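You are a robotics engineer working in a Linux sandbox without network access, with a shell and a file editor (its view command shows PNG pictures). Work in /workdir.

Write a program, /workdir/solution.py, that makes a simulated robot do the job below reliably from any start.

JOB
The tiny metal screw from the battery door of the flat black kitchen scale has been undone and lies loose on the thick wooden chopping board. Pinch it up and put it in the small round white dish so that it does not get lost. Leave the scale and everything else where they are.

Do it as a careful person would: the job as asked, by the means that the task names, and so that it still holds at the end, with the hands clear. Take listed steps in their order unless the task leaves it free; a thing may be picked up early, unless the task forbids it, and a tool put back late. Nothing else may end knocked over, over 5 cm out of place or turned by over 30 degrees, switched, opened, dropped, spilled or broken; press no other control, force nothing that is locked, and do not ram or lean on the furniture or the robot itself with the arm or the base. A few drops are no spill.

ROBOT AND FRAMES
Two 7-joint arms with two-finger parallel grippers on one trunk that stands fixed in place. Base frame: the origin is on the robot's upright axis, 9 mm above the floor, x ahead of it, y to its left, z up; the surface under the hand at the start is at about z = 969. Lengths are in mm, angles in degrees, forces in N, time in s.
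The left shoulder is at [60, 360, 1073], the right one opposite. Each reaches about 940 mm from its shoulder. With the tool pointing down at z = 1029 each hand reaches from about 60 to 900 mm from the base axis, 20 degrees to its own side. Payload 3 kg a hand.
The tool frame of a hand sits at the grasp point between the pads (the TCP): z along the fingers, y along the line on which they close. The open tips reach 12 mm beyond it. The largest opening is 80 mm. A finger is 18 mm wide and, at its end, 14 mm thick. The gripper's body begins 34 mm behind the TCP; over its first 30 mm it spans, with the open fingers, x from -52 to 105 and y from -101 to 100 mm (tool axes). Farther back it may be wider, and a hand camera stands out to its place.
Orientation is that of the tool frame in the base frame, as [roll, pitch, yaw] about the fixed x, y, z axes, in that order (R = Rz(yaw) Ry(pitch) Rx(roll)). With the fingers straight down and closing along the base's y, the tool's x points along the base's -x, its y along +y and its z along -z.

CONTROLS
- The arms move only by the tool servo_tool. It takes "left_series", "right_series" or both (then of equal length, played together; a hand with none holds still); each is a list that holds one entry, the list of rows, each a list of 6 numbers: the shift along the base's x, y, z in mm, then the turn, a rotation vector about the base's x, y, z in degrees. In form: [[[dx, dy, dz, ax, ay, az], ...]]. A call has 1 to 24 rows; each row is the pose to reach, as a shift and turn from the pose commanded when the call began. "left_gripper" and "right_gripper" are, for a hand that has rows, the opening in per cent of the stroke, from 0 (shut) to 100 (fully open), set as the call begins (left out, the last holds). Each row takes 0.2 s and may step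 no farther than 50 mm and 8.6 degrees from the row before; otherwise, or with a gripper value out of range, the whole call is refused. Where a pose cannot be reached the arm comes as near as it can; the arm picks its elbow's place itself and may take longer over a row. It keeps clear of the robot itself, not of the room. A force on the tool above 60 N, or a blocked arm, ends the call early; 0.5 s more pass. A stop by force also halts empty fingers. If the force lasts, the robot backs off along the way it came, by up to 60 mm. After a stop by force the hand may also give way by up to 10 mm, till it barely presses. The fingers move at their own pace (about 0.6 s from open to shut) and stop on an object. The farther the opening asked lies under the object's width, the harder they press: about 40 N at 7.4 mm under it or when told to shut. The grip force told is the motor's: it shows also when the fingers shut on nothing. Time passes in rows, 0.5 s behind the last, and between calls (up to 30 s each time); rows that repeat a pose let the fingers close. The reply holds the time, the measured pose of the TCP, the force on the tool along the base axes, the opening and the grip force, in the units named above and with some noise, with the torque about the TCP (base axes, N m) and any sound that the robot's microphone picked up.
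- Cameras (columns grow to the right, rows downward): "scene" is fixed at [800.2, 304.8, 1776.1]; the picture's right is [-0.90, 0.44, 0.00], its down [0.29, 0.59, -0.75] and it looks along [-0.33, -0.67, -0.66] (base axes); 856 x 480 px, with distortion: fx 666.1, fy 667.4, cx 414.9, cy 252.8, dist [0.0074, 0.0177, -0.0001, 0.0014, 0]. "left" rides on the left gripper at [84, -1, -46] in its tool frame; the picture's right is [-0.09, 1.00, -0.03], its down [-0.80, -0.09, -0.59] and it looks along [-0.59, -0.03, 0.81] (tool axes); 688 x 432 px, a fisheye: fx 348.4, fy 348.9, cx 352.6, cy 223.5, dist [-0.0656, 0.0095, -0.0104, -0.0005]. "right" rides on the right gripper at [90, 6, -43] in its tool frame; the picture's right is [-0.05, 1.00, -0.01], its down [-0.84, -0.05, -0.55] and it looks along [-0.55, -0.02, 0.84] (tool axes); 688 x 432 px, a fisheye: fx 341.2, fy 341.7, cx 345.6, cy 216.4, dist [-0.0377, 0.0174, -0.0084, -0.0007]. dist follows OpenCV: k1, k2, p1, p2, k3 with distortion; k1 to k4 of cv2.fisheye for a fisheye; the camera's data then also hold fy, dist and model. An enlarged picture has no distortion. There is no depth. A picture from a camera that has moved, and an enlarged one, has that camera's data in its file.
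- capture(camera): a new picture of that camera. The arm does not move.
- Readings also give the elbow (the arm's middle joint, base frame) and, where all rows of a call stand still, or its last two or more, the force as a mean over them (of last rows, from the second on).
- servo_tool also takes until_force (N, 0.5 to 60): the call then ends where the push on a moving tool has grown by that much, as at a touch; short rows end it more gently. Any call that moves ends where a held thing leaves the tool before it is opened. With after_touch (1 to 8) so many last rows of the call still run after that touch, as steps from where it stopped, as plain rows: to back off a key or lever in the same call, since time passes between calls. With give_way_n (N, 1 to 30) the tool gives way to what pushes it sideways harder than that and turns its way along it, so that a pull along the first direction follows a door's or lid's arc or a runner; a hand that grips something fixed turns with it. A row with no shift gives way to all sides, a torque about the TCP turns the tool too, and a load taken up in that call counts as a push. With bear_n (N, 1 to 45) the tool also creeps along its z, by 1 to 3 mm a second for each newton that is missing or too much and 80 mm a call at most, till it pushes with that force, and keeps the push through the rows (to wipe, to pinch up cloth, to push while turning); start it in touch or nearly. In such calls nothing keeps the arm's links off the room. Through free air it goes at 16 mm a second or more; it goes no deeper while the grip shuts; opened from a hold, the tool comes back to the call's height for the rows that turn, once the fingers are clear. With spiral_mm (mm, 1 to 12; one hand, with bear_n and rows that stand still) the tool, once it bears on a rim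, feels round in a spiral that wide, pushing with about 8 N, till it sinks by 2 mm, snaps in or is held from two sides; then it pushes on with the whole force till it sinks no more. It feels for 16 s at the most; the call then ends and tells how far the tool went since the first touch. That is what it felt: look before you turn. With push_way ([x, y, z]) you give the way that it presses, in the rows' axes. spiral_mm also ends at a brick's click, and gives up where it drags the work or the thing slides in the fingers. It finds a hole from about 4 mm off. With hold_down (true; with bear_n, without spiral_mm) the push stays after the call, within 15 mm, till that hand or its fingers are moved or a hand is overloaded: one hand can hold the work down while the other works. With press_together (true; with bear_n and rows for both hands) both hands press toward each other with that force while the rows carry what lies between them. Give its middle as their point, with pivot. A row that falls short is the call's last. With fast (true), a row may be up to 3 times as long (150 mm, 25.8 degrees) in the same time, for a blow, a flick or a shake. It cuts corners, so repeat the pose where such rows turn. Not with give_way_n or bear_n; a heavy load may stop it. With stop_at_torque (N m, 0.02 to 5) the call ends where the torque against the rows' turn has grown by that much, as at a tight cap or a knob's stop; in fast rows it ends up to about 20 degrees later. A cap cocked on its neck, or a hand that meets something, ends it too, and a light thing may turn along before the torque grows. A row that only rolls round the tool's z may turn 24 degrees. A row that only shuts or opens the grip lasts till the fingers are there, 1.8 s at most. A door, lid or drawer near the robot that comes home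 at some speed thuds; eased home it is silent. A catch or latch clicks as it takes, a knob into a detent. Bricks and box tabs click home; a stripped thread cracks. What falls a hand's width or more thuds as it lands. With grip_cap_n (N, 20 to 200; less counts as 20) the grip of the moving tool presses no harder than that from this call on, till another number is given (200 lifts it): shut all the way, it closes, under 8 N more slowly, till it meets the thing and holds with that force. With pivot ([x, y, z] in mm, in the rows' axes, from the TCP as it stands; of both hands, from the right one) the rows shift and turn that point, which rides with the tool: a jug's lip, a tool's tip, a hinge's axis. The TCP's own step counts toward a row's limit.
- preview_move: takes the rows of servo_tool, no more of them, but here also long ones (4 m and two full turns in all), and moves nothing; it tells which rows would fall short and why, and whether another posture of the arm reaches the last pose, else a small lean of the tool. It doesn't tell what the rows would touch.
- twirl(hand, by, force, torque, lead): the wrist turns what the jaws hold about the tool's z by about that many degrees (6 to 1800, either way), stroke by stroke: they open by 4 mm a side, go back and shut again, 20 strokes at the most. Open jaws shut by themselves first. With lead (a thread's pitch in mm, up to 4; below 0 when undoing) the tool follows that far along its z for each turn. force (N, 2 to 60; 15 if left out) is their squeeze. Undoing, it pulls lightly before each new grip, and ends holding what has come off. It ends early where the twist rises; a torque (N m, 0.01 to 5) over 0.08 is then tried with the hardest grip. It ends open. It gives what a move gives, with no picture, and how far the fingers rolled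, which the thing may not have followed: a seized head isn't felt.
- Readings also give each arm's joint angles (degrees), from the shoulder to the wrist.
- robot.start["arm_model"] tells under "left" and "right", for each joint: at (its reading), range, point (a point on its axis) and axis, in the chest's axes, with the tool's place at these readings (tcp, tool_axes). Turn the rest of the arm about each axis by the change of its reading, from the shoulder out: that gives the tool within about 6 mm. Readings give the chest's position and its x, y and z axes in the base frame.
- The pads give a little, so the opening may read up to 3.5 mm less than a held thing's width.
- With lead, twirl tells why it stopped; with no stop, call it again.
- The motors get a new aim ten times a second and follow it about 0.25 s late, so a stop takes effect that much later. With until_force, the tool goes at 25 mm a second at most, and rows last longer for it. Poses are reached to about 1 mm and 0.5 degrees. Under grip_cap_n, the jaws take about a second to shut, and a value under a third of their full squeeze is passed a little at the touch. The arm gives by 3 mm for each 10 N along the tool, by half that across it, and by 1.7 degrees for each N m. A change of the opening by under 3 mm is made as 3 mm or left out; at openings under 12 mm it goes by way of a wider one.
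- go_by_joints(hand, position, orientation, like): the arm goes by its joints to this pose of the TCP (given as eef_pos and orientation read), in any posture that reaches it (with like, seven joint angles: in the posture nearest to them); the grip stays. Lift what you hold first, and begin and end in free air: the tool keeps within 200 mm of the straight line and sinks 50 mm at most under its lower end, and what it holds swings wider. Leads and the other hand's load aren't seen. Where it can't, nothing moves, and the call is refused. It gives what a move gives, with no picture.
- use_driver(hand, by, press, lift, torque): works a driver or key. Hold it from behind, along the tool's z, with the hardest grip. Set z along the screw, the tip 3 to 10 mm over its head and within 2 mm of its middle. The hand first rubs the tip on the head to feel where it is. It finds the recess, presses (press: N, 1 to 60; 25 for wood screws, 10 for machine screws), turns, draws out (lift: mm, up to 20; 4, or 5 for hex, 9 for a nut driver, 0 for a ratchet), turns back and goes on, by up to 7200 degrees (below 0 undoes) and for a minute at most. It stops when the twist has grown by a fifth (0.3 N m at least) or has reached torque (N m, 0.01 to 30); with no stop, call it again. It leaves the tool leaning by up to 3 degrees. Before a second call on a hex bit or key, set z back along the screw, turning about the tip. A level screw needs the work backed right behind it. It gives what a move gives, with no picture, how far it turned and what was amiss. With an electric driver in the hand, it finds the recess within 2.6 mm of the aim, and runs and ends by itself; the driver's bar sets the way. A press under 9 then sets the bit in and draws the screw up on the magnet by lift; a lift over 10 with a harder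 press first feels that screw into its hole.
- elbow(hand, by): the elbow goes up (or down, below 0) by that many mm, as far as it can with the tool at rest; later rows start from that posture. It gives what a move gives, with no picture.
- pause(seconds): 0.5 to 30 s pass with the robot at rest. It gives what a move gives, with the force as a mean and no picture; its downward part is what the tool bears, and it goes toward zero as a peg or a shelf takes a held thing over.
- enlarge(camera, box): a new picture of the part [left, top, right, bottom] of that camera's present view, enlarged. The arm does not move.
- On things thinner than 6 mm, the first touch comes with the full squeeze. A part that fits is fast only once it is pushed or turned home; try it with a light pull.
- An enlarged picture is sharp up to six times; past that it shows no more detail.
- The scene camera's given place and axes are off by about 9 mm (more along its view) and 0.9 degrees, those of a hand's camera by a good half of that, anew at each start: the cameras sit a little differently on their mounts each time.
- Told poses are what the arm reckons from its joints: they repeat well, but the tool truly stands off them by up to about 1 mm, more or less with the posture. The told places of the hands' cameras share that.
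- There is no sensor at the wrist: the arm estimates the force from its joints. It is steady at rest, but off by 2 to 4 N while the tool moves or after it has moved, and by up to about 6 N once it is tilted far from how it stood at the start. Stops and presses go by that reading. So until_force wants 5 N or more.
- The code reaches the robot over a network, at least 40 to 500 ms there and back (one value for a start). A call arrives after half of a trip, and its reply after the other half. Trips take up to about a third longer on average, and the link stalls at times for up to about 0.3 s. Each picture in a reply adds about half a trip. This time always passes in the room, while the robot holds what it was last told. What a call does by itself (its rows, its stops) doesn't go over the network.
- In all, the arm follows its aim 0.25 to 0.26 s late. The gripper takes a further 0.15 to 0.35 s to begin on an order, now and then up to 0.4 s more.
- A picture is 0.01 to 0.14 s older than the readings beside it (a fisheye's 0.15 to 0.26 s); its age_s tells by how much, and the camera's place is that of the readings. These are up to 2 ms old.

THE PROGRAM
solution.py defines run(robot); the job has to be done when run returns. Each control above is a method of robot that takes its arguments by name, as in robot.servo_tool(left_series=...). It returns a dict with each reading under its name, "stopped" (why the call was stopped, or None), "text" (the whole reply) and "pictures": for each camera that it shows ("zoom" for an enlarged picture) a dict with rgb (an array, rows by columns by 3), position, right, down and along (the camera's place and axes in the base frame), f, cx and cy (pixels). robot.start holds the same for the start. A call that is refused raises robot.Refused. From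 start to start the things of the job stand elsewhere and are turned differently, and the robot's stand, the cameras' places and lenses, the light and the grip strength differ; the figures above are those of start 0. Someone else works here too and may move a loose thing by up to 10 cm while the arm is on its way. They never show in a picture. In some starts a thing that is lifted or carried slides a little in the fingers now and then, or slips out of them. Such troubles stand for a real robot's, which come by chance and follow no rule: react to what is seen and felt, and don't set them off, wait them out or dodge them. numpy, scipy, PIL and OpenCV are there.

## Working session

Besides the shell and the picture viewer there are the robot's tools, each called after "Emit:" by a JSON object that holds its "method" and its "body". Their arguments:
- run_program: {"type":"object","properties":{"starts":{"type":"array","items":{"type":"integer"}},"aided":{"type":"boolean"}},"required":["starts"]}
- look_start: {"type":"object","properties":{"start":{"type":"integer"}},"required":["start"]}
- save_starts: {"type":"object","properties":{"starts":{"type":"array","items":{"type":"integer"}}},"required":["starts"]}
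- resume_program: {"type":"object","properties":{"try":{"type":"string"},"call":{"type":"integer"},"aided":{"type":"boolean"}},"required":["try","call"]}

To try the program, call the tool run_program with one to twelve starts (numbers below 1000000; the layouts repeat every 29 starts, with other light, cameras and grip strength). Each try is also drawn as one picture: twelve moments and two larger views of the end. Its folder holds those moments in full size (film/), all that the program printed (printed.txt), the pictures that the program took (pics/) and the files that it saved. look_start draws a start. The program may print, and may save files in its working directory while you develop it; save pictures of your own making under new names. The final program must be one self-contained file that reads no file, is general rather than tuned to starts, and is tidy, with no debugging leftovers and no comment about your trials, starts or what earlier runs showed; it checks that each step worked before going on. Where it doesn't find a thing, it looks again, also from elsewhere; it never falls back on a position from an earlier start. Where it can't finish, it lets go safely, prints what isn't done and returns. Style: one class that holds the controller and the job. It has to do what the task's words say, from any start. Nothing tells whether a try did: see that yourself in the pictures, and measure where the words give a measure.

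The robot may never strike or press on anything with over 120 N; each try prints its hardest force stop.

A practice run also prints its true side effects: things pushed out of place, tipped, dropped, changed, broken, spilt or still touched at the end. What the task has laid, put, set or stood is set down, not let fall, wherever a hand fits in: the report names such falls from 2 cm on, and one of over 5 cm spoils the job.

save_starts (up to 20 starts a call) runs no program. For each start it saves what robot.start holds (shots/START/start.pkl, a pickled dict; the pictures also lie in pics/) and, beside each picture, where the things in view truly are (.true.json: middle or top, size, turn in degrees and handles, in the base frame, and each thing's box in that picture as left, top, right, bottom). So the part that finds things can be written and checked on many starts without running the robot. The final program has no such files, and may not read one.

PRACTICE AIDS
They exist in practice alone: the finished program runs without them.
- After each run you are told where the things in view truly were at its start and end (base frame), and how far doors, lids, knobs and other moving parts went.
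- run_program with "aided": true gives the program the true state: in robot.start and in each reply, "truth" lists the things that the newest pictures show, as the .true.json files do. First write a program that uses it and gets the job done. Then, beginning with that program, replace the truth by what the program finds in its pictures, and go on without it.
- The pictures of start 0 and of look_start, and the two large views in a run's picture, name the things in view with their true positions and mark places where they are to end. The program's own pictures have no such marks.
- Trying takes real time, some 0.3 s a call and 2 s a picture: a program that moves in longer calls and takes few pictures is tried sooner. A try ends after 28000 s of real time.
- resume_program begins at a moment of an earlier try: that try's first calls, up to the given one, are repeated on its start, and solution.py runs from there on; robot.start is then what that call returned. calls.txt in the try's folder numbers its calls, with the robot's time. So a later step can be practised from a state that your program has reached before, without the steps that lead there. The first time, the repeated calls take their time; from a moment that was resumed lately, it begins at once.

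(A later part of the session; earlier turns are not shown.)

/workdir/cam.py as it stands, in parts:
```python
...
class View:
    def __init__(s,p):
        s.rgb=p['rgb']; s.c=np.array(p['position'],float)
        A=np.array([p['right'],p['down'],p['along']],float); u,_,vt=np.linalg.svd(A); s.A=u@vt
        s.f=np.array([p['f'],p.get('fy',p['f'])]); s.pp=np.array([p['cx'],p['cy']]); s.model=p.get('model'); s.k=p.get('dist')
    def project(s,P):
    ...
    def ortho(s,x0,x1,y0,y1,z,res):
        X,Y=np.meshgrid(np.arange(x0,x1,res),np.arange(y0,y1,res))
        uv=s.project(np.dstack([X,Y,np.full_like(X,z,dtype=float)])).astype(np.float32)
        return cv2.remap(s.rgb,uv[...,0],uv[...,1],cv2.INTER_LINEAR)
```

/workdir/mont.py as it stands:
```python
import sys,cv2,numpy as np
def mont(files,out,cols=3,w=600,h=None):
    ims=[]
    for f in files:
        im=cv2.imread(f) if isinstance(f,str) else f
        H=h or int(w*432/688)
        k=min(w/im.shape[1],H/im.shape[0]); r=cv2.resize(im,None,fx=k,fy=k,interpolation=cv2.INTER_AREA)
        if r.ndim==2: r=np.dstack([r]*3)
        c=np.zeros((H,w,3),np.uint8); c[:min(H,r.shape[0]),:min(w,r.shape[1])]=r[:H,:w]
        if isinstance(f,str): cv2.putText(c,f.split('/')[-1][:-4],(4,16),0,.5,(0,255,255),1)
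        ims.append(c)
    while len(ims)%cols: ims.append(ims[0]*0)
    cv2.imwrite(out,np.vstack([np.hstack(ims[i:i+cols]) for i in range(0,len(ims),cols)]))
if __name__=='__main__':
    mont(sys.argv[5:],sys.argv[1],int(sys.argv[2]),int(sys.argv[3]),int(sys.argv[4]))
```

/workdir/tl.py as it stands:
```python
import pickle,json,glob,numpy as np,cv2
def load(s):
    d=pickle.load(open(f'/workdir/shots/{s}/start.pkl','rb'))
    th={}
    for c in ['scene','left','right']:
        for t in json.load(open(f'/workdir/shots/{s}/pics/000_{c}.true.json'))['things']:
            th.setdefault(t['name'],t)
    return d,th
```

View /workdir/v/a.png

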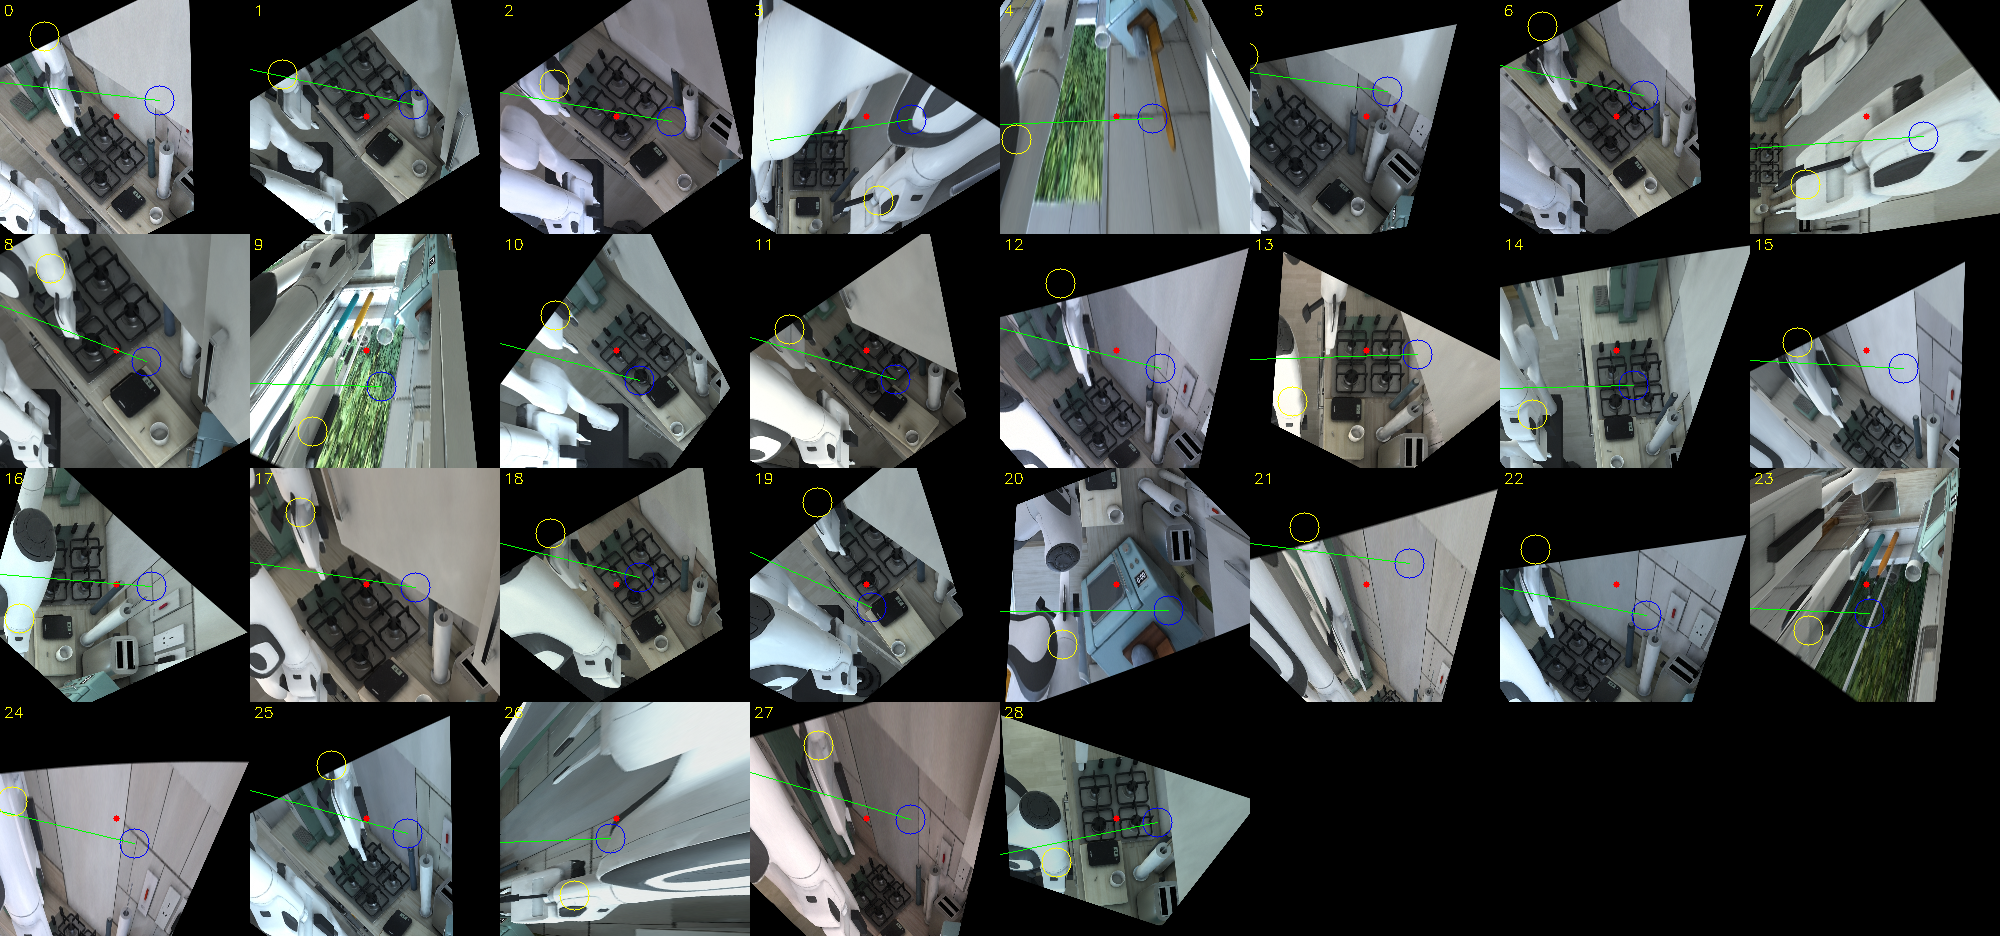

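```bash
cd /workdir && python3 -c "
import pickle,cv2,numpy as np
from mont import mont
from cam import View
from tl import load
ims=[]
for s in range(0,40):
    d,th=load(s); D=th['ramekin']['centre']; z=th['ramekin']['foot_top_z'][1]
    for c in ('scene','left','right'):
        v=View(d['pictures'][c]); im=np.ascontiguousarray(v.ortho(D[0]-80,D[0]+80,D[1]-80,D[1]+80,z,1.25)[...,::-1])
        cv2.circle(im,(64,64),1,(0,0,255),-1)
        if c=='scene':cv2.putText(im,str(s),(3,15),0,.5,(0,255,255),1)
        ims.append(im)
mont(ims,'v/a.png',15,128,128)
"
```

```text
(no output)
```

View /workdir/v/a.png

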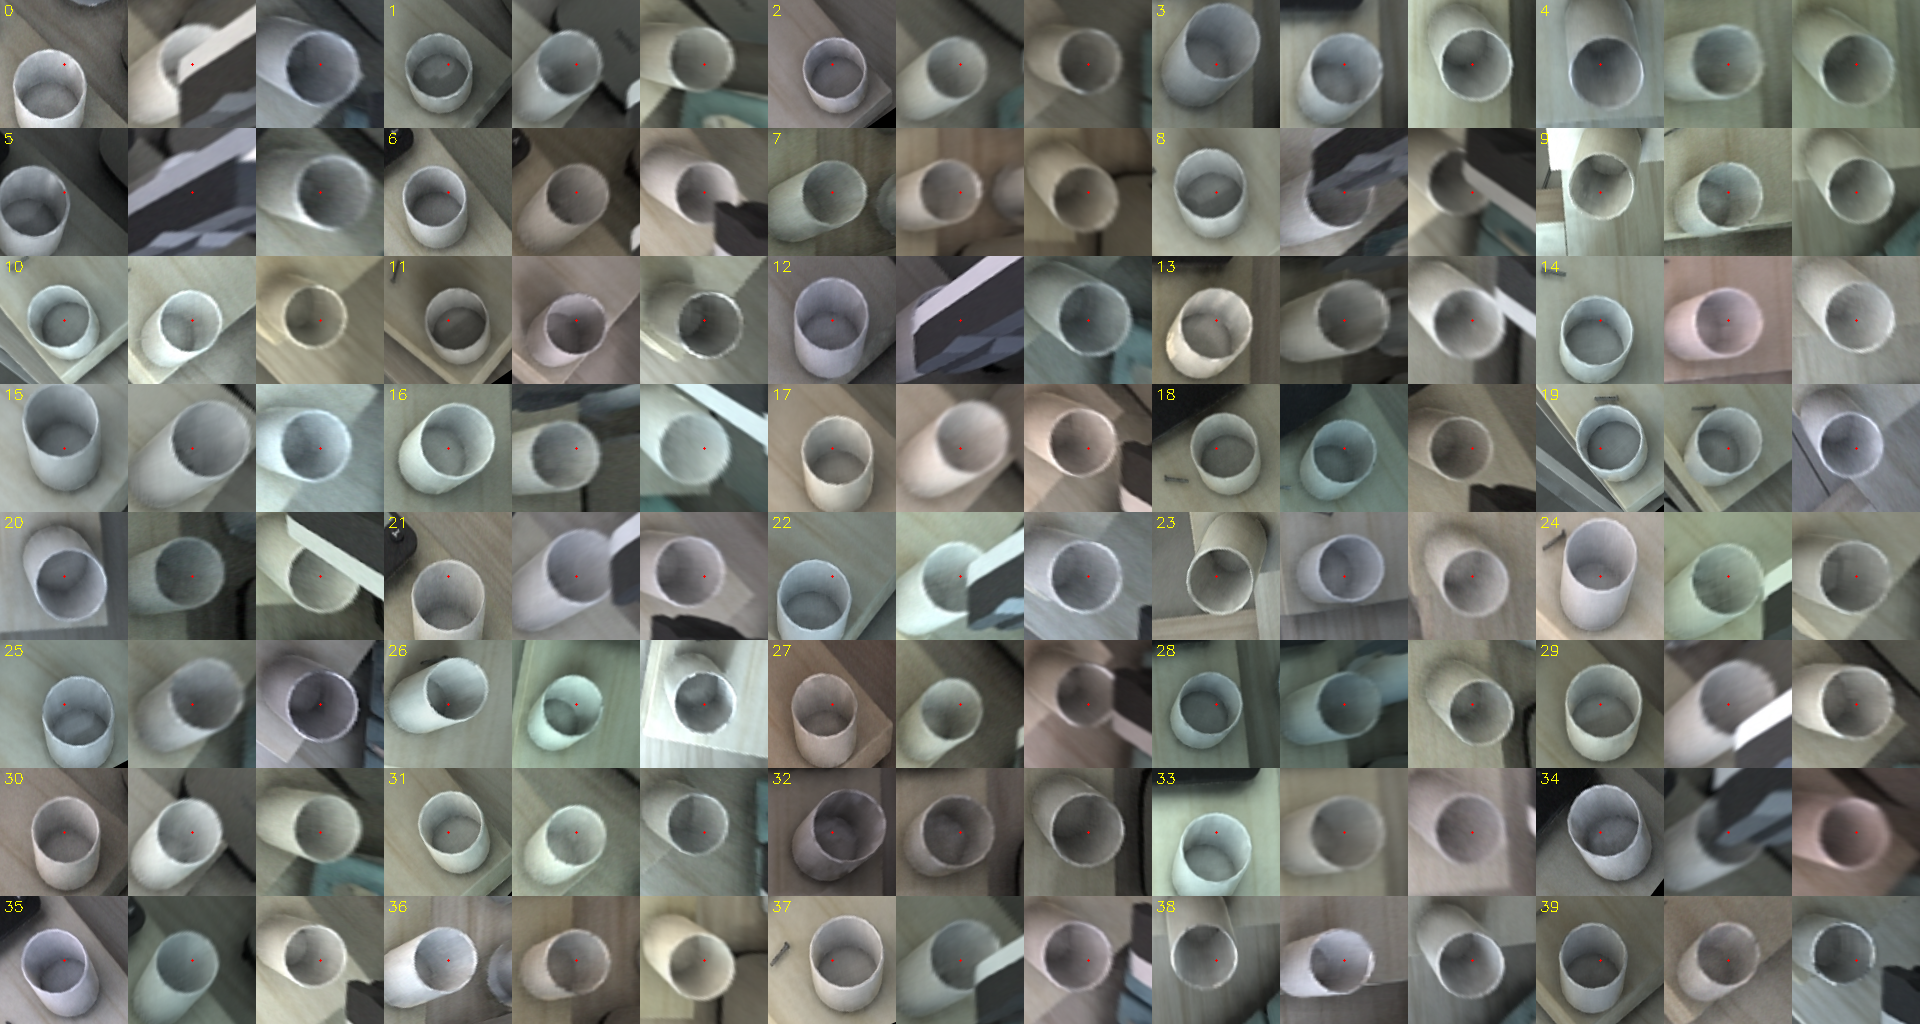

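Emit:
{"method": "save_starts", "body": {"starts": [40,41,42,43,44,45,46,47,48,49,50,51,52,53,54,55,56,57,58,59]}}

```text
shots/40: start.pkl, pics/000_scene.true.json, pics/000_right.true.json, pics/000_left.true.json
shots/41: start.pkl, pics/000_scene.true.json, pics/000_right.true.json, pics/000_left.true.json
shots/42: start.pkl, pics/000_scene.true.json, pics/000_right.true.json, pics/000_left.true.json
shots/43: start.pkl, pics/000_scene.true.json, pics/000_right.true.json, pics/000_left.true.json
shots/44: start.pkl, pics/000_scene.true.json, pics/000_right.true.json, pics/000_left.true.json
shots/45: start.pkl, pics/000_scene.true.json, pics/000_right.true.json, pics/000_left.true.json
shots/46: start.pkl, pics/000_scene.true.json, pics/000_right.true.json, pics/000_left.true.json
shots/47: start.pkl, pics/000_scene.true.json, pics/000_right.true.json, pics/000_left.true.json
shots/48: start.pkl, pics/000_scene.true.json, pics/000_right.true.json, pics/000_left.true.json
shots/49: start.pkl, pics/000_scene.true.json, pics/000_right.true.json, pics/000_left.true.json
shots/50: start.pkl, pics/000_scene.true.json, pics/000_right.true.json, pics/000_left.true.json
shots/51: start.pkl, pics/000_scene.true.json, pics/000_right.true.json, pics/000_left.true.json
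shots/52: start.pkl, pics/000_scene.true.json, pics/000_right.true.json, pics/000_left.true.json
shots/53: start.pkl, pics/000_scene.true.json, pics/000_right.true.json, pics/000_left.true.json
shots/54: start.pkl, pics/000_scene.true.json, pics/000_right.true.json, pics/000_left.true.json
shots/55: start.pkl, pics/000_scene.true.json, pics/000_right.true.json, pics/000_left.true.json
shots/56: start.pkl, pics/000_scene.true.json, pics/000_right.true.json, pics/000_left.true.json
shots/57: start.pkl, pics/000_scene.true.json, pics/000_right.true.json, pics/000_left.true.json
shots/58: start.pkl, pics/000_scene.true.json, pics/000_right.true.json, pics/000_left.true.json
shots/59: start.pkl, pics/000_scene.true.json, pics/000_right.true.json, pics/000_left.true.json
```

Emit:
{"method": "save_starts", "body": {"starts": [60,61,62,63,64,65,66,67,68,69,70,71,72,73,74,75,76,77,78,79]}}

```text
shots/60: start.pkl, pics/000_scene.true.json, pics/000_right.true.json, pics/000_left.true.json
shots/61: start.pkl, pics/000_scene.true.json, pics/000_right.true.json, pics/000_left.true.json
shots/62: start.pkl, pics/000_scene.true.json, pics/000_right.true.json, pics/000_left.true.json
shots/63: start.pkl, pics/000_scene.true.json, pics/000_right.true.json, pics/000_left.true.json
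shots/64: start.pkl, pics/000_scene.true.json, pics/000_right.true.json, pics/000_left.true.json
shots/65: start.pkl, pics/000_scene.true.json, pics/000_right.true.json, pics/000_left.true.json
shots/66: start.pkl, pics/000_scene.true.json, pics/000_right.true.json, pics/000_left.true.json
shots/67: start.pkl, pics/000_scene.true.json, pics/000_right.true.json, pics/000_left.true.json
shots/68: start.pkl, pics/000_scene.true.json, pics/000_right.true.json, pics/000_left.true.json
shots/69: start.pkl, pics/000_scene.true.json, pics/000_right.true.json, pics/000_left.true.json
shots/70: start.pkl, pics/000_scene.true.json, pics/000_right.true.json, pics/000_left.true.json
shots/71: start.pkl, pics/000_scene.true.json, pics/000_right.true.json, pics/000_left.true.json
shots/72: start.pkl, pics/000_scene.true.json, pics/000_right.true.json, pics/000_left.true.json
shots/73: start.pkl, pics/000_scene.true.json, pics/000_right.true.json, pics/000_left.true.json
shots/74: start.pkl, pics/000_scene.true.json, pics/000_right.true.json, pics/000_left.true.json
shots/75: start.pkl, pics/000_scene.true.json, pics/000_right.true.json, pics/000_left.true.json
shots/76: start.pkl, pics/000_scene.true.json, pics/000_right.true.json, pics/000_left.true.json
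shots/77: start.pkl, pics/000_scene.true.json, pics/000_right.true.json, pics/000_left.true.json
shots/78: start.pkl, pics/000_scene.true.json, pics/000_right.true.json, pics/000_left.true.json
shots/79: start.pkl, pics/000_scene.true.json, pics/000_right.true.json, pics/000_left.true.json
```

Emit:
{"method": "save_starts", "body": {"starts": [80,81,82,83,84,85,86,87,88,89,90,91,92,93,94,95,96,97,98,99]}}

```text
shots/80: start.pkl, pics/000_scene.true.json, pics/000_right.true.json, pics/000_left.true.json
shots/81: start.pkl, pics/000_scene.true.json, pics/000_right.true.json, pics/000_left.true.json
shots/82: start.pkl, pics/000_scene.true.json, pics/000_right.true.json, pics/000_left.true.json
shots/83: start.pkl, pics/000_scene.true.json, pics/000_right.true.json, pics/000_left.true.json
shots/84: start.pkl, pics/000_scene.true.json, pics/000_right.true.json, pics/000_left.true.json
shots/85: start.pkl, pics/000_scene.true.json, pics/000_right.true.json, pics/000_left.true.json
shots/86: start.pkl, pics/000_scene.true.json, pics/000_right.true.json, pics/000_left.true.json
shots/87: start.pkl, pics/000_scene.true.json, pics/000_right.true.json, pics/000_left.true.json
shots/88: start.pkl, pics/000_scene.true.json, pics/000_right.true.json, pics/000_left.true.json
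shots/89: start.pkl, pics/000_scene.true.json, pics/000_right.true.json, pics/000_left.true.json
shots/90: start.pkl, pics/000_scene.true.json, pics/000_right.true.json, pics/000_left.true.json
shots/91: start.pkl, pics/000_scene.true.json, pics/000_right.true.json, pics/000_left.true.json
shots/92: start.pkl, pics/000_scene.true.json, pics/000_right.true.json, pics/000_left.true.json
shots/93: start.pkl, pics/000_scene.true.json, pics/000_right.true.json, pics/000_left.true.json
shots/94: start.pkl, pics/000_scene.true.json, pics/000_right.true.json, pics/000_left.true.json
shots/95: start.pkl, pics/000_scene.true.json, pics/000_right.true.json, pics/000_left.true.json
shots/96: start.pkl, pics/000_scene.true.json, pics/000_right.true.json, pics/000_left.true.json
shots/97: start.pkl, pics/000_scene.true.json, pics/000_right.true.json, pics/000_left.true.json
shots/98: start.pkl, pics/000_scene.true.json, pics/000_right.true.json, pics/000_left.true.json
shots/99: start.pkl, pics/000_scene.true.json, pics/000_right.true.json, pics/000_left.true.json
```

```bash
cd /workdir && cat > p1.py <<'E'
import numpy as np, cv2, itertools
from cam import View
def top_view(v,centre,half,z,res):
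    n=int(2*half/res)//4
    g=(np.arange(n)*4+1.5)*res-half
    X,Y=np.meshgrid(centre[0]+g,centre[1]+g)
    uv=v.project(np.dstack([X,Y,np.full_like(X,z)])).astype(np.float32)
    uv=cv2.resize(uv,None,fx=4,fy=4,interpolation=cv2.INTER_LINEAR)
    h,w=v.rgb.shape[:2]
    ok=(uv[...,0]>1)&(uv[...,0]<w-2)&(uv[...,1]>1)&(uv[...,1]<h-2)
    if v.model=='fisheye': ok&=np.hypot(uv[...,0]-v.pp[0],uv[...,1]-v.pp[1])<0.47*w
    im=cv2.remap(v.rgb,uv,None,cv2.INTER_CUBIC,borderMode=cv2.BORDER_REPLICATE)
    return np.log(im.astype(np.float32)+12),ok
def ridges(g,sig):
    g=cv2.GaussianBlur(g,(0,0),sig)
    xx,yy,xy=[cv2.Sobel(g,-1,a,b,scale=-sig*sig/4) for a,b in((2,0),(0,2),(1,1))]
    c,s=(xx-yy)/2,xy
    m=np.hypot(c,s)+1e-9
    lam=np.maximum((xx+yy)/2+m,0)
    w=lam/(lam+0.015)/m
    return c*w,s*w
def rings(v,centre,half,levels,R=42,res=2.0,keep=6):
    r=R/res; k=int(r+3); yy,xx=np.mgrid[-k:k+1,-k:k+1]; d=np.hypot(xx,yy); ph=np.arctan2(yy,xx)
    band=np.exp(-.5*((d-r)/.6)**2); band/=band.sum()
    out=[]
    for z in levels:
        im,ok=top_view(v,centre,half,z,res); g=im.mean(2)
        c,s=ridges(g,1.0)
        sc=cv2.filter2D(c*ok,-1,band*np.cos(2*ph))+cv2.filter2D(s*ok,-1,band*np.sin(2*ph))
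        for i,j in np.argwhere((sc>0.2)&(sc==cv2.dilate(sc,np.ones((15,15))))):
            inner=np.median(g[max(i-10,0):i+11,max(j-10,0):j+11])
            p=np.array(centre[:2])-half+res*np.array([j,i]); h=v.c[2]-z
            out.append(dict(v=v,score=sc[i,j],slope=(p-v.c[:2])/h,size=R/h,inner=inner-np.log(np.median(v.rgb[::4,::4])+12)))
    out.sort(key=lambda o:-o['score']); res_=[]
    for o in out:
        if all(np.linalg.norm(o['slope']-q['slope'])>q['size'] for q in res_): res_.append(o)
    return res_[:keep]
def slabs(v,centre,half,z,res=3.0):
    im,ok=top_view(v,centre,half,z,res); g=cv2.medianBlur(im.mean(2),5); g[~ok]=6
    out=[]
    med=np.median(g[ok]); h=v.c[2]-z
    disc=cv2.getStructuringElement(cv2.MORPH_ELLIPSE,(15,15))
    closed=cv2.morphologyEx(g,cv2.MORPH_CLOSE,disc)
    for t in med-np.arange(0.1,1.3,0.1):
        for c in cv2.findContours((closed<t).astype(np.uint8),cv2.RETR_EXTERNAL,cv2.CHAIN_APPROX_SIMPLE)[0]:
            (x,y),(a,b),ang=cv2.minAreaRect(c)
            if min(a,b)*res<80 or max(a,b)*res>400: continue
            fill=cv2.contourArea(c)/(a*b); asp=max(a,b)/min(a,b)
            hull=cv2.contourArea(cv2.convexHull(c))/(a*b)
            if fill<0.8 or hull<0.9 or not 1.1<asp<1.6: continue
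            p=np.array(centre[:2])-half+res*np.array([x,y])
            out.append(dict(v=v,score=hull-0.4,slope=(p-v.c[:2])/h,size=np.sqrt(a*b)*res/h,yaw=ang+(90 if b>a else 0),asp=asp))
    out.sort(key=lambda o:-o['score']); res_=[]
    for o in out:
        if all(np.linalg.norm(o['slope']-q['slope'])>q['size']/2 for q in res_): res_.append(o)
    return res_
E
cat > t1.py <<'E'
from tl import *; from p1 import *; import time,sys
from multiprocessing import Pool
cv2.setNumThreads(1)
def f(s):
    d,th=load(s); D=np.array(th['ramekin']['centre']); zr=th['ramekin']['foot_top_z'][1]
    hz=min(d['left_eef_pos'][2],d['right_eef_pos'][2]); R={};t0=time.time()
    for c in ('scene','left','right'):
        v=View(d['pictures'][c]); h0=v.c[2]-(hz-250)
        hs=np.exp(np.arange(np.log(0.88*(h0-110)),np.log(1.14*(h0+130)),0.04))
        a=rings(v,(600,0),640,v.c[2]-hs); b=slabs(v,(600,0),800,hz-270)
        for o in a+b: o['c']=v.c; o['cam']=c; del o['v']
        R[c]=(a,b)
    return s,R,time.time()-t0
if __name__=='__main__':
    with Pool(2) as p: out=p.map(f,range(100))
    pickle.dump(out,open('t1.pkl','wb')); print(np.mean([o[2] for o in out]))
E
time python3 t1.py
```

```text
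4.423422358036041
real	3m48.916s
user	7m14.787s
sys	0m4.192s
```

```bash
cd /workdir && cat >> tl.py <<'E'
import os
def truth(s):
    """things of start s; those not in view are taken from the same layout (height shifted)."""
    th=load(s)[1] if os.path.exists(f'/workdir/shots/{s}') else load(s%29)[1]
    for k in range(s%29,100,29):
        t2=load(k)[1]; dz=th['ramekin']['centre'][2]-t2['ramekin']['centre'][2]
        for n,t in t2.items():
            if n not in th and 'size' in t:
                t['centre'][2]+=dz; t['foot_top_z']=[a+dz for a in t['foot_top_z']]; th[n]=t
    return th
E
cat > t2.py <<'E'
from tl import *
out=pickle.load(open('t1.pkl','rb'))
T={'scene':[],'hand':[]};F=[];K={'scene':[],'hand':[]};KF=[];nd=[];nk=[]
for s,R,_ in out:
    th=truth(s); D=np.array(th['ramekin']['centre']); zr=th['ramekin']['foot_top_z'][1]; dia=np.mean(th['ramekin']['size'][:2])
    k=th['kitchen scale']; n1=n2=0
    for c,(a,b) in R.items():
        cc='scene' if c=='scene' else 'hand'
        for i,o in enumerate(a):
            h=o['c'][2]-zr; e=o['c'][:2]+o['slope']*h-D[:2]
            if np.linalg.norm(e)<(55 if c=='scene' else 28): T[cc].append((o['score'],o['size']*h/dia,o['inner'],np.linalg.norm(e),i)); n1+=o['score']>.3
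            else: F.append((o['score'],o['inner'],s,c))
        for o in b:
            h=o['c'][2]-k['centre'][2]; e=o['c'][:2]+o['slope']*h-k['centre'][:2]
            if np.linalg.norm(e)<60: K[cc].append((o['score'],o['size']*h/np.sqrt(k['size'][0]*k['size'][1]),o['asp'],np.linalg.norm(e),(o['yaw']-k['yaw'])%180-90)); n2+=1
            else: KF.append((s,c,round(o['score'],2)))
    nd.append(n1);nk.append(n2)
np.set_printoptions(precision=2,suppress=True,linewidth=150)
for X in (T,K):
  for c in X: print(c,len(X[c]));print(np.percentile(X[c],[0,5,25,50,75,95,100],axis=0).T)
print('dish views',np.bincount(nd),'scale views',np.bincount(nk),[i for i in range(100) if nk[i]<2])
print([(round(float(a),2),round(float(b),2),c,d) for a,b,c,d in sorted(F)[::-1][:15]],len(F),sum(f[0]>.3 for f in F)); print(len(KF),KF[:20])
E
python3 t2.py
```

```text
scene 101
[[ 0.34  0.71  0.75  0.77  0.79  0.81  0.84]
 [ 0.46  0.46  0.47  0.48  0.49  0.5   0.59]
 [-0.53 -0.4  -0.18 -0.11  0.03  0.16  0.34]
 [ 1.59  3.47  8.32 12.48 20.03 34.42 49.66]
 [ 0.    0.    0.    0.    0.    0.    3.  ]]
hand 194
[[ 0.34  0.53  0.73  0.77  0.79  0.81  0.84]
 [ 0.35  0.46  0.47  0.47  0.48  0.49  0.51]
 [-0.8  -0.26 -0.13 -0.04  0.07  0.19  0.47]
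 [ 0.88  1.57  4.91  7.58 11.6  18.97 23.09]
 [ 0.    0.    0.    0.    0.    0.    5.  ]]
scene 73
[[  0.51   0.51   0.53   0.54   0.55   0.56   0.57]
 [  0.81   0.94   0.99   1.04   1.07   1.12   1.14]
 [  1.11   1.12   1.15   1.19   1.23   1.26   1.31]
 [  1.6    5.    12.45  18.48  26.45  43.89  57.56]
 [-89.13  -1.05  -0.34   0.27   0.91   2.17  89.  ]]
hand 165
[[  0.51   0.52   0.54   0.55   0.57   0.58   0.59]
 [  0.79   0.92   0.96   0.99   1.02   1.08   1.26]
 [  1.1    1.13   1.19   1.24   1.31   1.34   1.41]
 [  0.36   2.49   5.21   8.76  13.42  20.27  51.62]
 [-89.85  -1.33  -0.53   0.09   0.5    1.9   89.25]]
dish views [ 0  0  6 93  1] scale views [ 0 11 40 49] [4, 16, 17, 18, 35, 43, 48, 52, 72, 76, 97]
[(0.77, -0.23, 94, 'left'), (0.7, -1.09, 28, 'right'), (0.68, -1.31, 89, 'right'), (0.68, -1.4, 54, 'scene'), (0.68, -0.91, 81, 'right'), (0.67, -0.93, 65, 'right'), (0.67, -0.92, 96, 'right'), (0.67, -1.14, 88, 'right'), (0.67, -1.06, 57, 'right'), (0.67, -0.87, 7, 'right'), (0.66, -0.87, 52, 'right'), (0.66, -0.94, 33, 'right'), (0.66, -1.05, 80, 'right'), (0.66, -1.03, 39, 'right'), (0.66, -0.97, 4, 'right')] 1505 1478
9 [(2, 'right', 0.52), (40, 'left', 0.5), (53, 'left', 0.53), (55, 'scene', 0.53), (64, 'left', 0.54), (89, 'scene', 0.51), (89, 'left', 0.56), (89, 'left', 0.51), (96, 'scene', 0.55)]
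```

```bash
cd /workdir && cat > vis.py <<'E'
"""Pinch the loose screw up from the chopping board and set it down in the white dish.

Lengths are in mm and angles in degrees, in the robot's base frame unless said otherwise.
"""
import itertools
from types import SimpleNamespace as Record

import cv2
import numpy as np
from scipy.optimize import least_squares
from scipy.spatial.transform import Rotation

UP = np.array([0.0, 0.0, 1.0])

# Nominal sizes of the things. The rim is measured, and the rest is taken in proportion.
RIM_RADIUS = 41.0
DISH_RADIUS = 44.0
DISH_HEIGHT = 45.0
DISH_FLOOR = 4.0
SCALE_SIZE = np.array([199.0, 149.0])
SCALE_HEIGHT = 18.0
BOARD_SIZE = np.array([434.0, 269.0])
SCREW_LENGTH = 31.5


# ---------------------------------------------------------------------------------------------
# Geometry and cameras
# ---------------------------------------------------------------------------------------------

def unit(vector):
    return np.asarray(vector, float) / np.linalg.norm(vector)


def heading(angle):
    return np.array([np.cos(np.radians(angle)), np.sin(np.radians(angle))])


def bearing(vector):
    return np.degrees(np.arctan2(vector[1], vector[0]))


def wrapped(angle, period=360.0):
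    return (angle + period / 2) % period - period / 2


def outside(rectangle, points):
    """Signed level distance of points from a rectangle, below zero inside it."""
    axes = np.array([heading(rectangle.yaw), heading(rectangle.yaw + 90)])
    gap = np.abs((np.asarray(points)[..., :2] - rectangle.centre) @ axes.T) - rectangle.size / 2
    return np.linalg.norm(np.maximum(gap, 0), axis=-1) + np.minimum(gap.max(axis=-1), 0)


def as_view(picture, place_error, angle_error):
    """A picture with its camera's data and with how far that data may be off."""
    left, _, right = np.linalg.svd(np.array([picture[k] for k in ("right", "down", "along")]))
    return Record(rgb=picture["rgb"], place=np.array(picture["position"], float),
                  axes=left @ right, model=picture.get("model"), dist=picture.get("dist"),
                  focal=np.array([picture["f"], picture.get("fy", picture["f"])]),
                  middle=np.array([picture["cx"], picture["cy"]]),
                  place_error=place_error, angle_error=np.radians(angle_error))


def project(view, points):
    """Pixels of points; those that the lens cannot see land far outside the picture."""
    x, y, z = np.moveaxis((np.asarray(points, float) - view.place) @ view.axes.T, -1, 0)
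    off_axis = np.hypot(x, y) + 1e-9
    angle = np.arctan2(off_axis, z)
    seen = angle < 1.15
    angle, k = np.minimum(angle, 1.15), view.dist
    if view.model == "fisheye":
        radius = angle * np.polyval([k[3], k[2], k[1], k[0], 1.0], angle ** 2)
    else:
        radius = np.tan(angle)
    u, v, square = x * radius / off_axis, y * radius / off_axis, radius ** 2
    if view.model != "fisheye" and k is not None:
        gain = np.polyval([k[4], k[1], k[0], 1.0], square)
        u, v = (u * gain + 2 * k[2] * u * v + k[3] * (square + 2 * u * u),
                v * gain + 2 * k[3] * u * v + k[2] * (square + 2 * v * v))
    return np.where(seen[..., None], np.stack([u, v], -1) * view.focal + view.middle, -1e4)


def in_picture(view, pixels):
    rows, columns = view.rgb.shape[:2]
    inside = ((pixels > 1) & (pixels < [columns - 2, rows - 2])).all(axis=-1)
    if view.model == "fisheye":
        inside &= np.linalg.norm(pixels - view.middle, axis=-1) < 0.47 * columns
    return inside


def log_colour(view, pixels):
    colour = cv2.remap(view.rgb.astype(np.float32), pixels.astype(np.float32), None,
                       cv2.INTER_LINEAR, borderMode=cv2.BORDER_REPLICATE)
    return np.log(colour + 12)


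def top_view(view, centre, half, level, cell):
    """The picture laid onto a level plane: log colour, which cells are seen, and their x, y."""
    ticks = (np.arange(int(2 * half / cell) // 4 * 4)) * cell - half
    xy = np.dstack(np.meshgrid(centre[0] + ticks, centre[1] + ticks))
    nodes = xy[::4, ::4] + 1.5 * cell
    pixels = project(view, np.dstack([nodes, np.full(nodes.shape[:2], level)]))
    pixels = cv2.resize(pixels.astype(np.float32), None, fx=4, fy=4)
    return log_colour(view, pixels), in_picture(view, pixels), xy


def disc(diameter):
    return cv2.getStructuringElement(cv2.MORPH_ELLIPSE, (int(diameter) | 1,) * 2)


# ---------------------------------------------------------------------------------------------
# Finding the dish, the scale and the board
#
# A sighting is a level shape seen in one view. Its slope and size are the shape's offset from
# the camera and its extent for each mm that it lies below the camera.
# ---------------------------------------------------------------------------------------------

def sighting(view, xy, level, size, score, **more):
    drop = view.place[2] - level
    return Record(view=view, slope=(xy - view.place[:2]) / drop, size=size / drop, score=score,
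                  **more)


def at_level(seen, level):
    """Place and size of a sighting if it lies at this height."""
    drop = seen.view.place[2] - level
    return seen.view.place[:2] + seen.slope * drop, seen.size * drop


def distinct(sightings):
    kept = []
    for one in sorted(sightings, key=lambda s: -s.score):
        if all(np.linalg.norm(one.slope - other.slope) > 0.7 * other.size for other in kept):
            kept.append(one)
    return kept


def bright_lines(grey, blur):
    """Strength of thin bright lines, as cosine and sine of twice their normal's angle."""
    grey = cv2.GaussianBlur(grey, (0, 0), blur)
    xx, yy, xy = (cv2.Sobel(grey, -1, i, j, scale=-blur ** 2 / 4)
                  for i, j in ((2, 0), (0, 2), (1, 1)))
    spread = np.hypot((xx - yy) / 2, xy) + 1e-9
    strength = np.maximum((xx + yy) / 2 + spread, 0)
    weight = strength / (strength + 0.015) / spread
    return (xx - yy) / 2 * weight, xy * weight


def find_rims(view, centre, half, low, high, cell=2.0):
    """Bright rings with a light inside that would have the rim's size between two heights."""
    reach = int(RIM_RADIUS / cell) + 3
    y, x = np.mgrid[-reach:reach + 1, -reach:reach + 1]
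    band = np.exp(-0.5 * ((np.hypot(x, y) - RIM_RADIUS / cell) / 0.6) ** 2)
    ring = band / band.sum() * np.exp(2j * np.arctan2(y, x))
    dark = np.log(np.median(view.rgb) + 12) - 0.85
    least, most = np.log(np.maximum(view.place[2] - np.array([high, low]), 25.0))
    found = []
    for level in view.place[2] - np.exp(np.arange(least, most, 0.04)):
        colour, seen, xy = top_view(view, centre, half, level, cell)
        grey = colour.mean(axis=2)
        cosine, sine = bright_lines(grey, 1.0)
        score = (cv2.filter2D(cosine * seen, -1, ring.real, borderType=cv2.BORDER_CONSTANT)
                 + cv2.filter2D(sine * seen, -1, ring.imag, borderType=cv2.BORDER_CONSTANT))
        for i, j in np.argwhere((score > 0.42) & (score == cv2.dilate(score, np.ones((15, 15))))):
            if np.median(grey[max(i - 14, 0):i + 15, max(j - 14, 0):j + 15]) > dark:
                found.append(sighting(view, xy[i, j], level, RIM_RADIUS, score[i, j]))
    return distinct(found)[:5]


def find_scales(view, centre, half, level, cell=3.0):
    """Dark filled rectangles with the proportions of the scale."""
    colour, seen, xy = top_view(view, centre, half, level, cell)
    if not seen.any():
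        return []
    grey = np.where(seen, cv2.medianBlur(colour.mean(axis=2), 5), np.float32(6))
    limits = np.median(grey[seen]) - np.arange(0.1, 1.5, 0.1)
    grey = cv2.morphologyEx(grey, cv2.MORPH_CLOSE, disc(45 / cell))
    found = []
    for limit in limits:
        dark = (grey < limit).astype(np.uint8)
        for outline in cv2.findContours(dark, cv2.RETR_EXTERNAL, cv2.CHAIN_APPROX_SIMPLE)[0]:
            middle, (a, b), angle = cv2.minAreaRect(outline)
            if min(a, b) * cell < 80 or not 1.1 < max(a, b) / min(a, b) < 1.6:
                continue
            fill = cv2.contourArea(cv2.convexHull(outline)) / (a * b)
            if fill > 0.9 and cv2.contourArea(outline) > 0.8 * a * b:
                found.append(sighting(view, xy[0, 0] + cell * np.array(middle), level,
                                      cell * np.sqrt(a * b), fill, yaw=angle + 90 * (b > a)))
    return distinct(found)


def unknown_rim():
    return Record(mean=np.array([0.0, 0.0, 0.0, RIM_RADIUS]),
                  spread=np.diag([1e9, 1e9, 1e9, (0.08 * RIM_RADIUS) ** 2]), misfit=0.0)


def update_rim(rim, seen):
    """Kalman update of the rim's x, y, z and radius by one sighting."""
    view = seen.view
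    ray = unit([*seen.slope, -1.0])
    rows = np.zeros((3, 4))
    rows[:2, :3] = np.linalg.svd(ray[None])[2][1:]
    rows[2, 2:] = seen.size, 1.0
    distance = RIM_RADIUS / seen.size / -ray[2]
    aside = np.hypot(view.place_error, view.angle_error * distance)
    in_size = np.hypot(0.012 * RIM_RADIUS, 1.5 * aside * seen.size)
    error = rows @ ([*view.place, 0.0] - rim.mean)
    weight = np.linalg.inv(rows @ rim.spread @ rows.T + np.diag([aside, aside, in_size]) ** 2)
    gain = rim.spread @ rows.T @ weight
    return Record(mean=rim.mean + gain @ error, spread=rim.spread - gain @ rows @ rim.spread,
                  misfit=error @ weight @ error)


def scale_beside(rim, scales):
    """The scale as a rectangle, from those sightings that fit beside this rim; else None."""
    size = SCALE_SIZE * rim.mean[3] / RIM_RADIUS
    fitting = []
    for seen in scales:
        centre, extent = at_level(seen, rim.mean[2] - DISH_HEIGHT + SCALE_HEIGHT / 2)
        wrong = abs(np.log(extent / np.sqrt(size.prod())))
        if wrong < 0.22 and 90 < np.linalg.norm(centre - rim.mean[:2]) < BOARD_SIZE[0]:
            fitting.append(Record(centre=centre, yaw=seen.yaw, size=size,
                                  score=seen.score - wrong / 2))
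    return max(fitting, key=lambda scale: scale.score, default=None)


def match_rims(rims, scales):
    """The rim that several views agree on and that has the scale beside it, and its sightings."""
    best, best_score = (None, []), 0.4
    for count in (2, 3):
        for group in itertools.combinations(sorted(rims, key=lambda s: -s.score)[:20], count):
            if len({id(seen.view) for seen in group}) < count:
                continue
            rim, score = unknown_rim(), 0.0
            for seen in group:
                rim = update_rim(rim, seen)
                score += seen.score - 0.42 - 0.012 * rim.misfit
            if score > best_score and scale_beside(rim, scales):
                best, best_score = (rim, group), score
    return best


def edge_field(colour, seen):
    """Strength of edges in brightness or hue, as cosine and sine of twice their normal's angle."""
    layers = np.dstack([colour.mean(axis=2), 2 * (colour[..., 0] - colour[..., 2])])
    layers = cv2.GaussianBlur(layers, (0, 0), 0.8)
    x, y = (cv2.Sobel(layers, -1, i, 1 - i, scale=1 / 8) for i in (1, 0))
    field = np.dstack([(x * x - y * y).sum(axis=2), (2 * x * y).sum(axis=2)])
    weight = cv2.erode(seen.astype(np.uint8), disc(5)) / ((x * x + y * y).sum(axis=2) + 0.03 ** 2)
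    return field * weight[..., None]


def find_board(views, level, dish_xy, scale, proportion, cell=3.0):
    """The board-sized rectangle of edges that holds both the dish and the scale."""
    centre = (dish_xy + scale.centre) / 2
    planes = [top_view(view, centre, 420, level, cell) for view in views]
    field = cv2.GaussianBlur(sum(edge_field(*plane[:2]) for plane in planes), (0, 0), 1.2)
    offsets = planes[0][2] - centre
    best = Record(score=-np.inf)
    for yaw in np.arange(0.0, 180.0, 1.5):
        axes = np.array([heading(yaw), heading(yaw + 90)])
        cells = ((offsets @ axes - offsets[0, 0]) / cell).astype(np.float32)
        across = cv2.remap(field, cells, None, cv2.INTER_LINEAR) @ heading(2 * yaw)
        for size in np.outer([0.95, 0.975, 1.0, 1.025, 1.05], BOARD_SIZE * proportion):
            a, b = np.round(size / 2 / cell).astype(int)
            ends, sides = cv2.blur(across, (1, 2 * b + 1)), -cv2.blur(across, (2 * a + 1, 1))
            score = (np.roll(ends, a, 1) + np.roll(ends, -a, 1)
                     + np.roll(sides, b, 0) + np.roll(sides, -b, 0))
            for thing, margin in ((dish_xy, 20), (scale.centre, 60)):
                x, y = np.abs(offsets[0, :, :1] - axes @ (thing - centre)).T
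                score[:, x > size[0] / 2 - margin] = score[y > size[1] / 2 - margin] = -np.inf
            i, j = np.unravel_index(score.argmax(), score.shape)
            if score[i, j] > best.score:
                best = Record(centre=centre + offsets[i, j] @ axes, yaw=yaw, size=size,
                              score=score[i, j])
    return best if np.isfinite(best.score) else None
E
cat > t3.py <<'E'
from tl import *; from vis import *; import time,sys
from multiprocessing import Pool
cv2.setNumThreads(1)
def f(s):
    d,_=load(s); th=truth(s); D=np.array(th['ramekin']['centre']); zr=th['ramekin']['foot_top_z'][1]
    hz=min(d['left_eef_pos'][2],d['right_eef_pos'][2]); t0=time.time()
    V=[as_view(d['pictures'][c],*((7,0.9) if c=='scene' else (4,0.5))) for c in ('scene','left','right')]
    rims=[];sc=[]
    for v in V:
        lo,hi=v.place[2]-(v.place[2]-np.array([hz-380,hz-120]))*[1.12,.89]
        rims+=find_rims(v,(560,0),620,lo,hi); sc+=find_scales(v,(560,0),800,hz-270)
    rim,g=match_rims(rims,sc)
    if rim is None: print(s,'none'); return [np.nan]*12
    for o in g: o.view.place[:2]+=rim.mean[:2]-at_level(o,rim.mean[2])[0]
    k=scale_beside(rim,sc); p=rim.mean[3]/RIM_RADIUS
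    b=find_board([o.view for o in g],rim.mean[2]-DISH_HEIGHT*p,rim.mean[:2],k,p)
    K=th['kitchen scale']; 
    if 'chopping board' in th: B=np.array(th['chopping board']['centre'][:2])
    else: B=np.array(K['centre'][:2])+heading(K['yaw'])*104*K['size'][0]/161+heading(K['yaw']+90)*5
    e=b.centre-B
    return [s,np.linalg.norm(rim.mean[:2]-D[:2]),rim.mean[2]-zr,p/(K['size'][1]/199),len(g),np.linalg.norm(k.centre-K['centre'][:2]),wrapped(k.yaw-K['yaw']-90,180),e@heading(K['yaw']),e@heading(K['yaw']-90),wrapped(b.yaw-K['yaw'],180),b.size[0]/(K['size'][1]/199*434),time.time()-t0]
if __name__=='__main__':
    with Pool(2) as p: out=np.array(p.map(f,range(100)))
    np.set_printoptions(precision=2,suppress=True,linewidth=150)
    print('s dxy dz prop n kxy kyaw bu bn byaw bsize t');print(np.nanpercentile(out,[0,5,25,50,75,95,100],axis=0))
    print(out[(out[:,1]>20)|(abs(out[:,2])>15)|(out[:,5]>20)|(abs(out[:,6])>5)|(np.hypot(out[:,7],out[:,8])>25)|(abs(out[:,9])>4)])
E
export OMP_NUM_THREADS=1 OPENBLAS_NUM_THREADS=1; time python3 t3.py
```

```text
s dxy dz prop n kxy kyaw bu bn byaw bsize t
[[  0.     0.55 -18.41   0.97   2.     0.66  -1.29 -18.5  -23.5   -4.     0.92   3.42]
 [  4.95   1.91 -11.5    0.98   2.     1.99  -1.    -8.89 -15.02  -2.     0.94   3.5 ]
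 [ 24.75   3.75  -5.4    1.     3.     4.62  -0.41   0.26  -8.05  -1.     0.96   3.65]
 [ 49.5    5.58  -1.01   1.01   3.     7.07   0.06   5.58  -1.04  -0.5    0.98   3.81]
 [ 74.25   7.85   3.49   1.02   3.    11.     0.48  15.94   2.73   0.     1.     4.05]
 [ 94.05  11.91   8.35   1.03   3.    19.93   1.01  34.33   6.94   0.5    1.04   4.28]
 [ 99.    27.17  22.95   1.04   3.    34.19   4.04  44.98  10.94   1.5    1.07   4.58]]
[[  5.    27.17  22.95   0.97   2.    34.19   0.51 -15.85 -17.44  -1.5    0.92   3.6 ]
 [ 31.     5.29 -11.66   1.02   3.    20.22   0.4   22.8    3.67   0.5    1.     3.65]
 [ 40.     5.62   0.37   1.01   3.     2.02  -0.44  24.61  -4.46  -1.     0.96   3.57]
 [ 44.     2.21   1.87   0.99   3.    10.97   0.09  36.93   2.18   0.     0.97   3.48]
 [ 49.     7.33   3.76   1.01   2.     7.66  -0.09  34.99  -3.14  -2.     0.96   3.65]
 [ 57.     7.73   0.06   1.01   3.    22.5    1.64   7.58  10.42  -0.5    0.96   3.89]
 [ 68.     5.25  -0.34   1.02   3.     7.96   1.01  24.77   3.94  -2.     1.     3.6 ]
 [ 73.     8.66  -2.67   0.99   3.     4.42   0.29  44.65  -6.84   0.     1.01   4.12]
 [ 74.     9.25  -6.56   1.     3.    20.31   0.32   5.52   7.86  -1.     0.98   3.93]
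 [ 79.    11.71  -5.79   1.03   3.    10.5   -1.03  44.98   6.94  -0.5    1.03   3.94]
 [ 81.     8.07  16.66   1.     3.    11.74  -0.75  34.3  -17.96  -1.     1.03   4.24]
 [ 82.     2.75   5.9    0.99   3.     7.23  -0.01  38.1    1.97   0.     0.99   3.96]
 [ 89.    10.33 -18.41   1.03   2.     6.93   0.97  10.58  -1.74  -1.     0.98   3.7 ]
 [ 94.     3.58 -16.44   1.02   3.     7.36   0.36  -6.35 -10.28  -1.     1.04   3.93]
 [ 95.     5.5    4.14   0.98   3.     3.48   0.19  27.21   1.15  -0.5    0.96   4.1 ]
 [ 98.     6.09  -2.24   1.     3.    25.63   0.36   5.61  -2.74  -2.5    0.95   4.14]]
real	3m20.401s
user	6m13.830s
sys	0m9.268s
```

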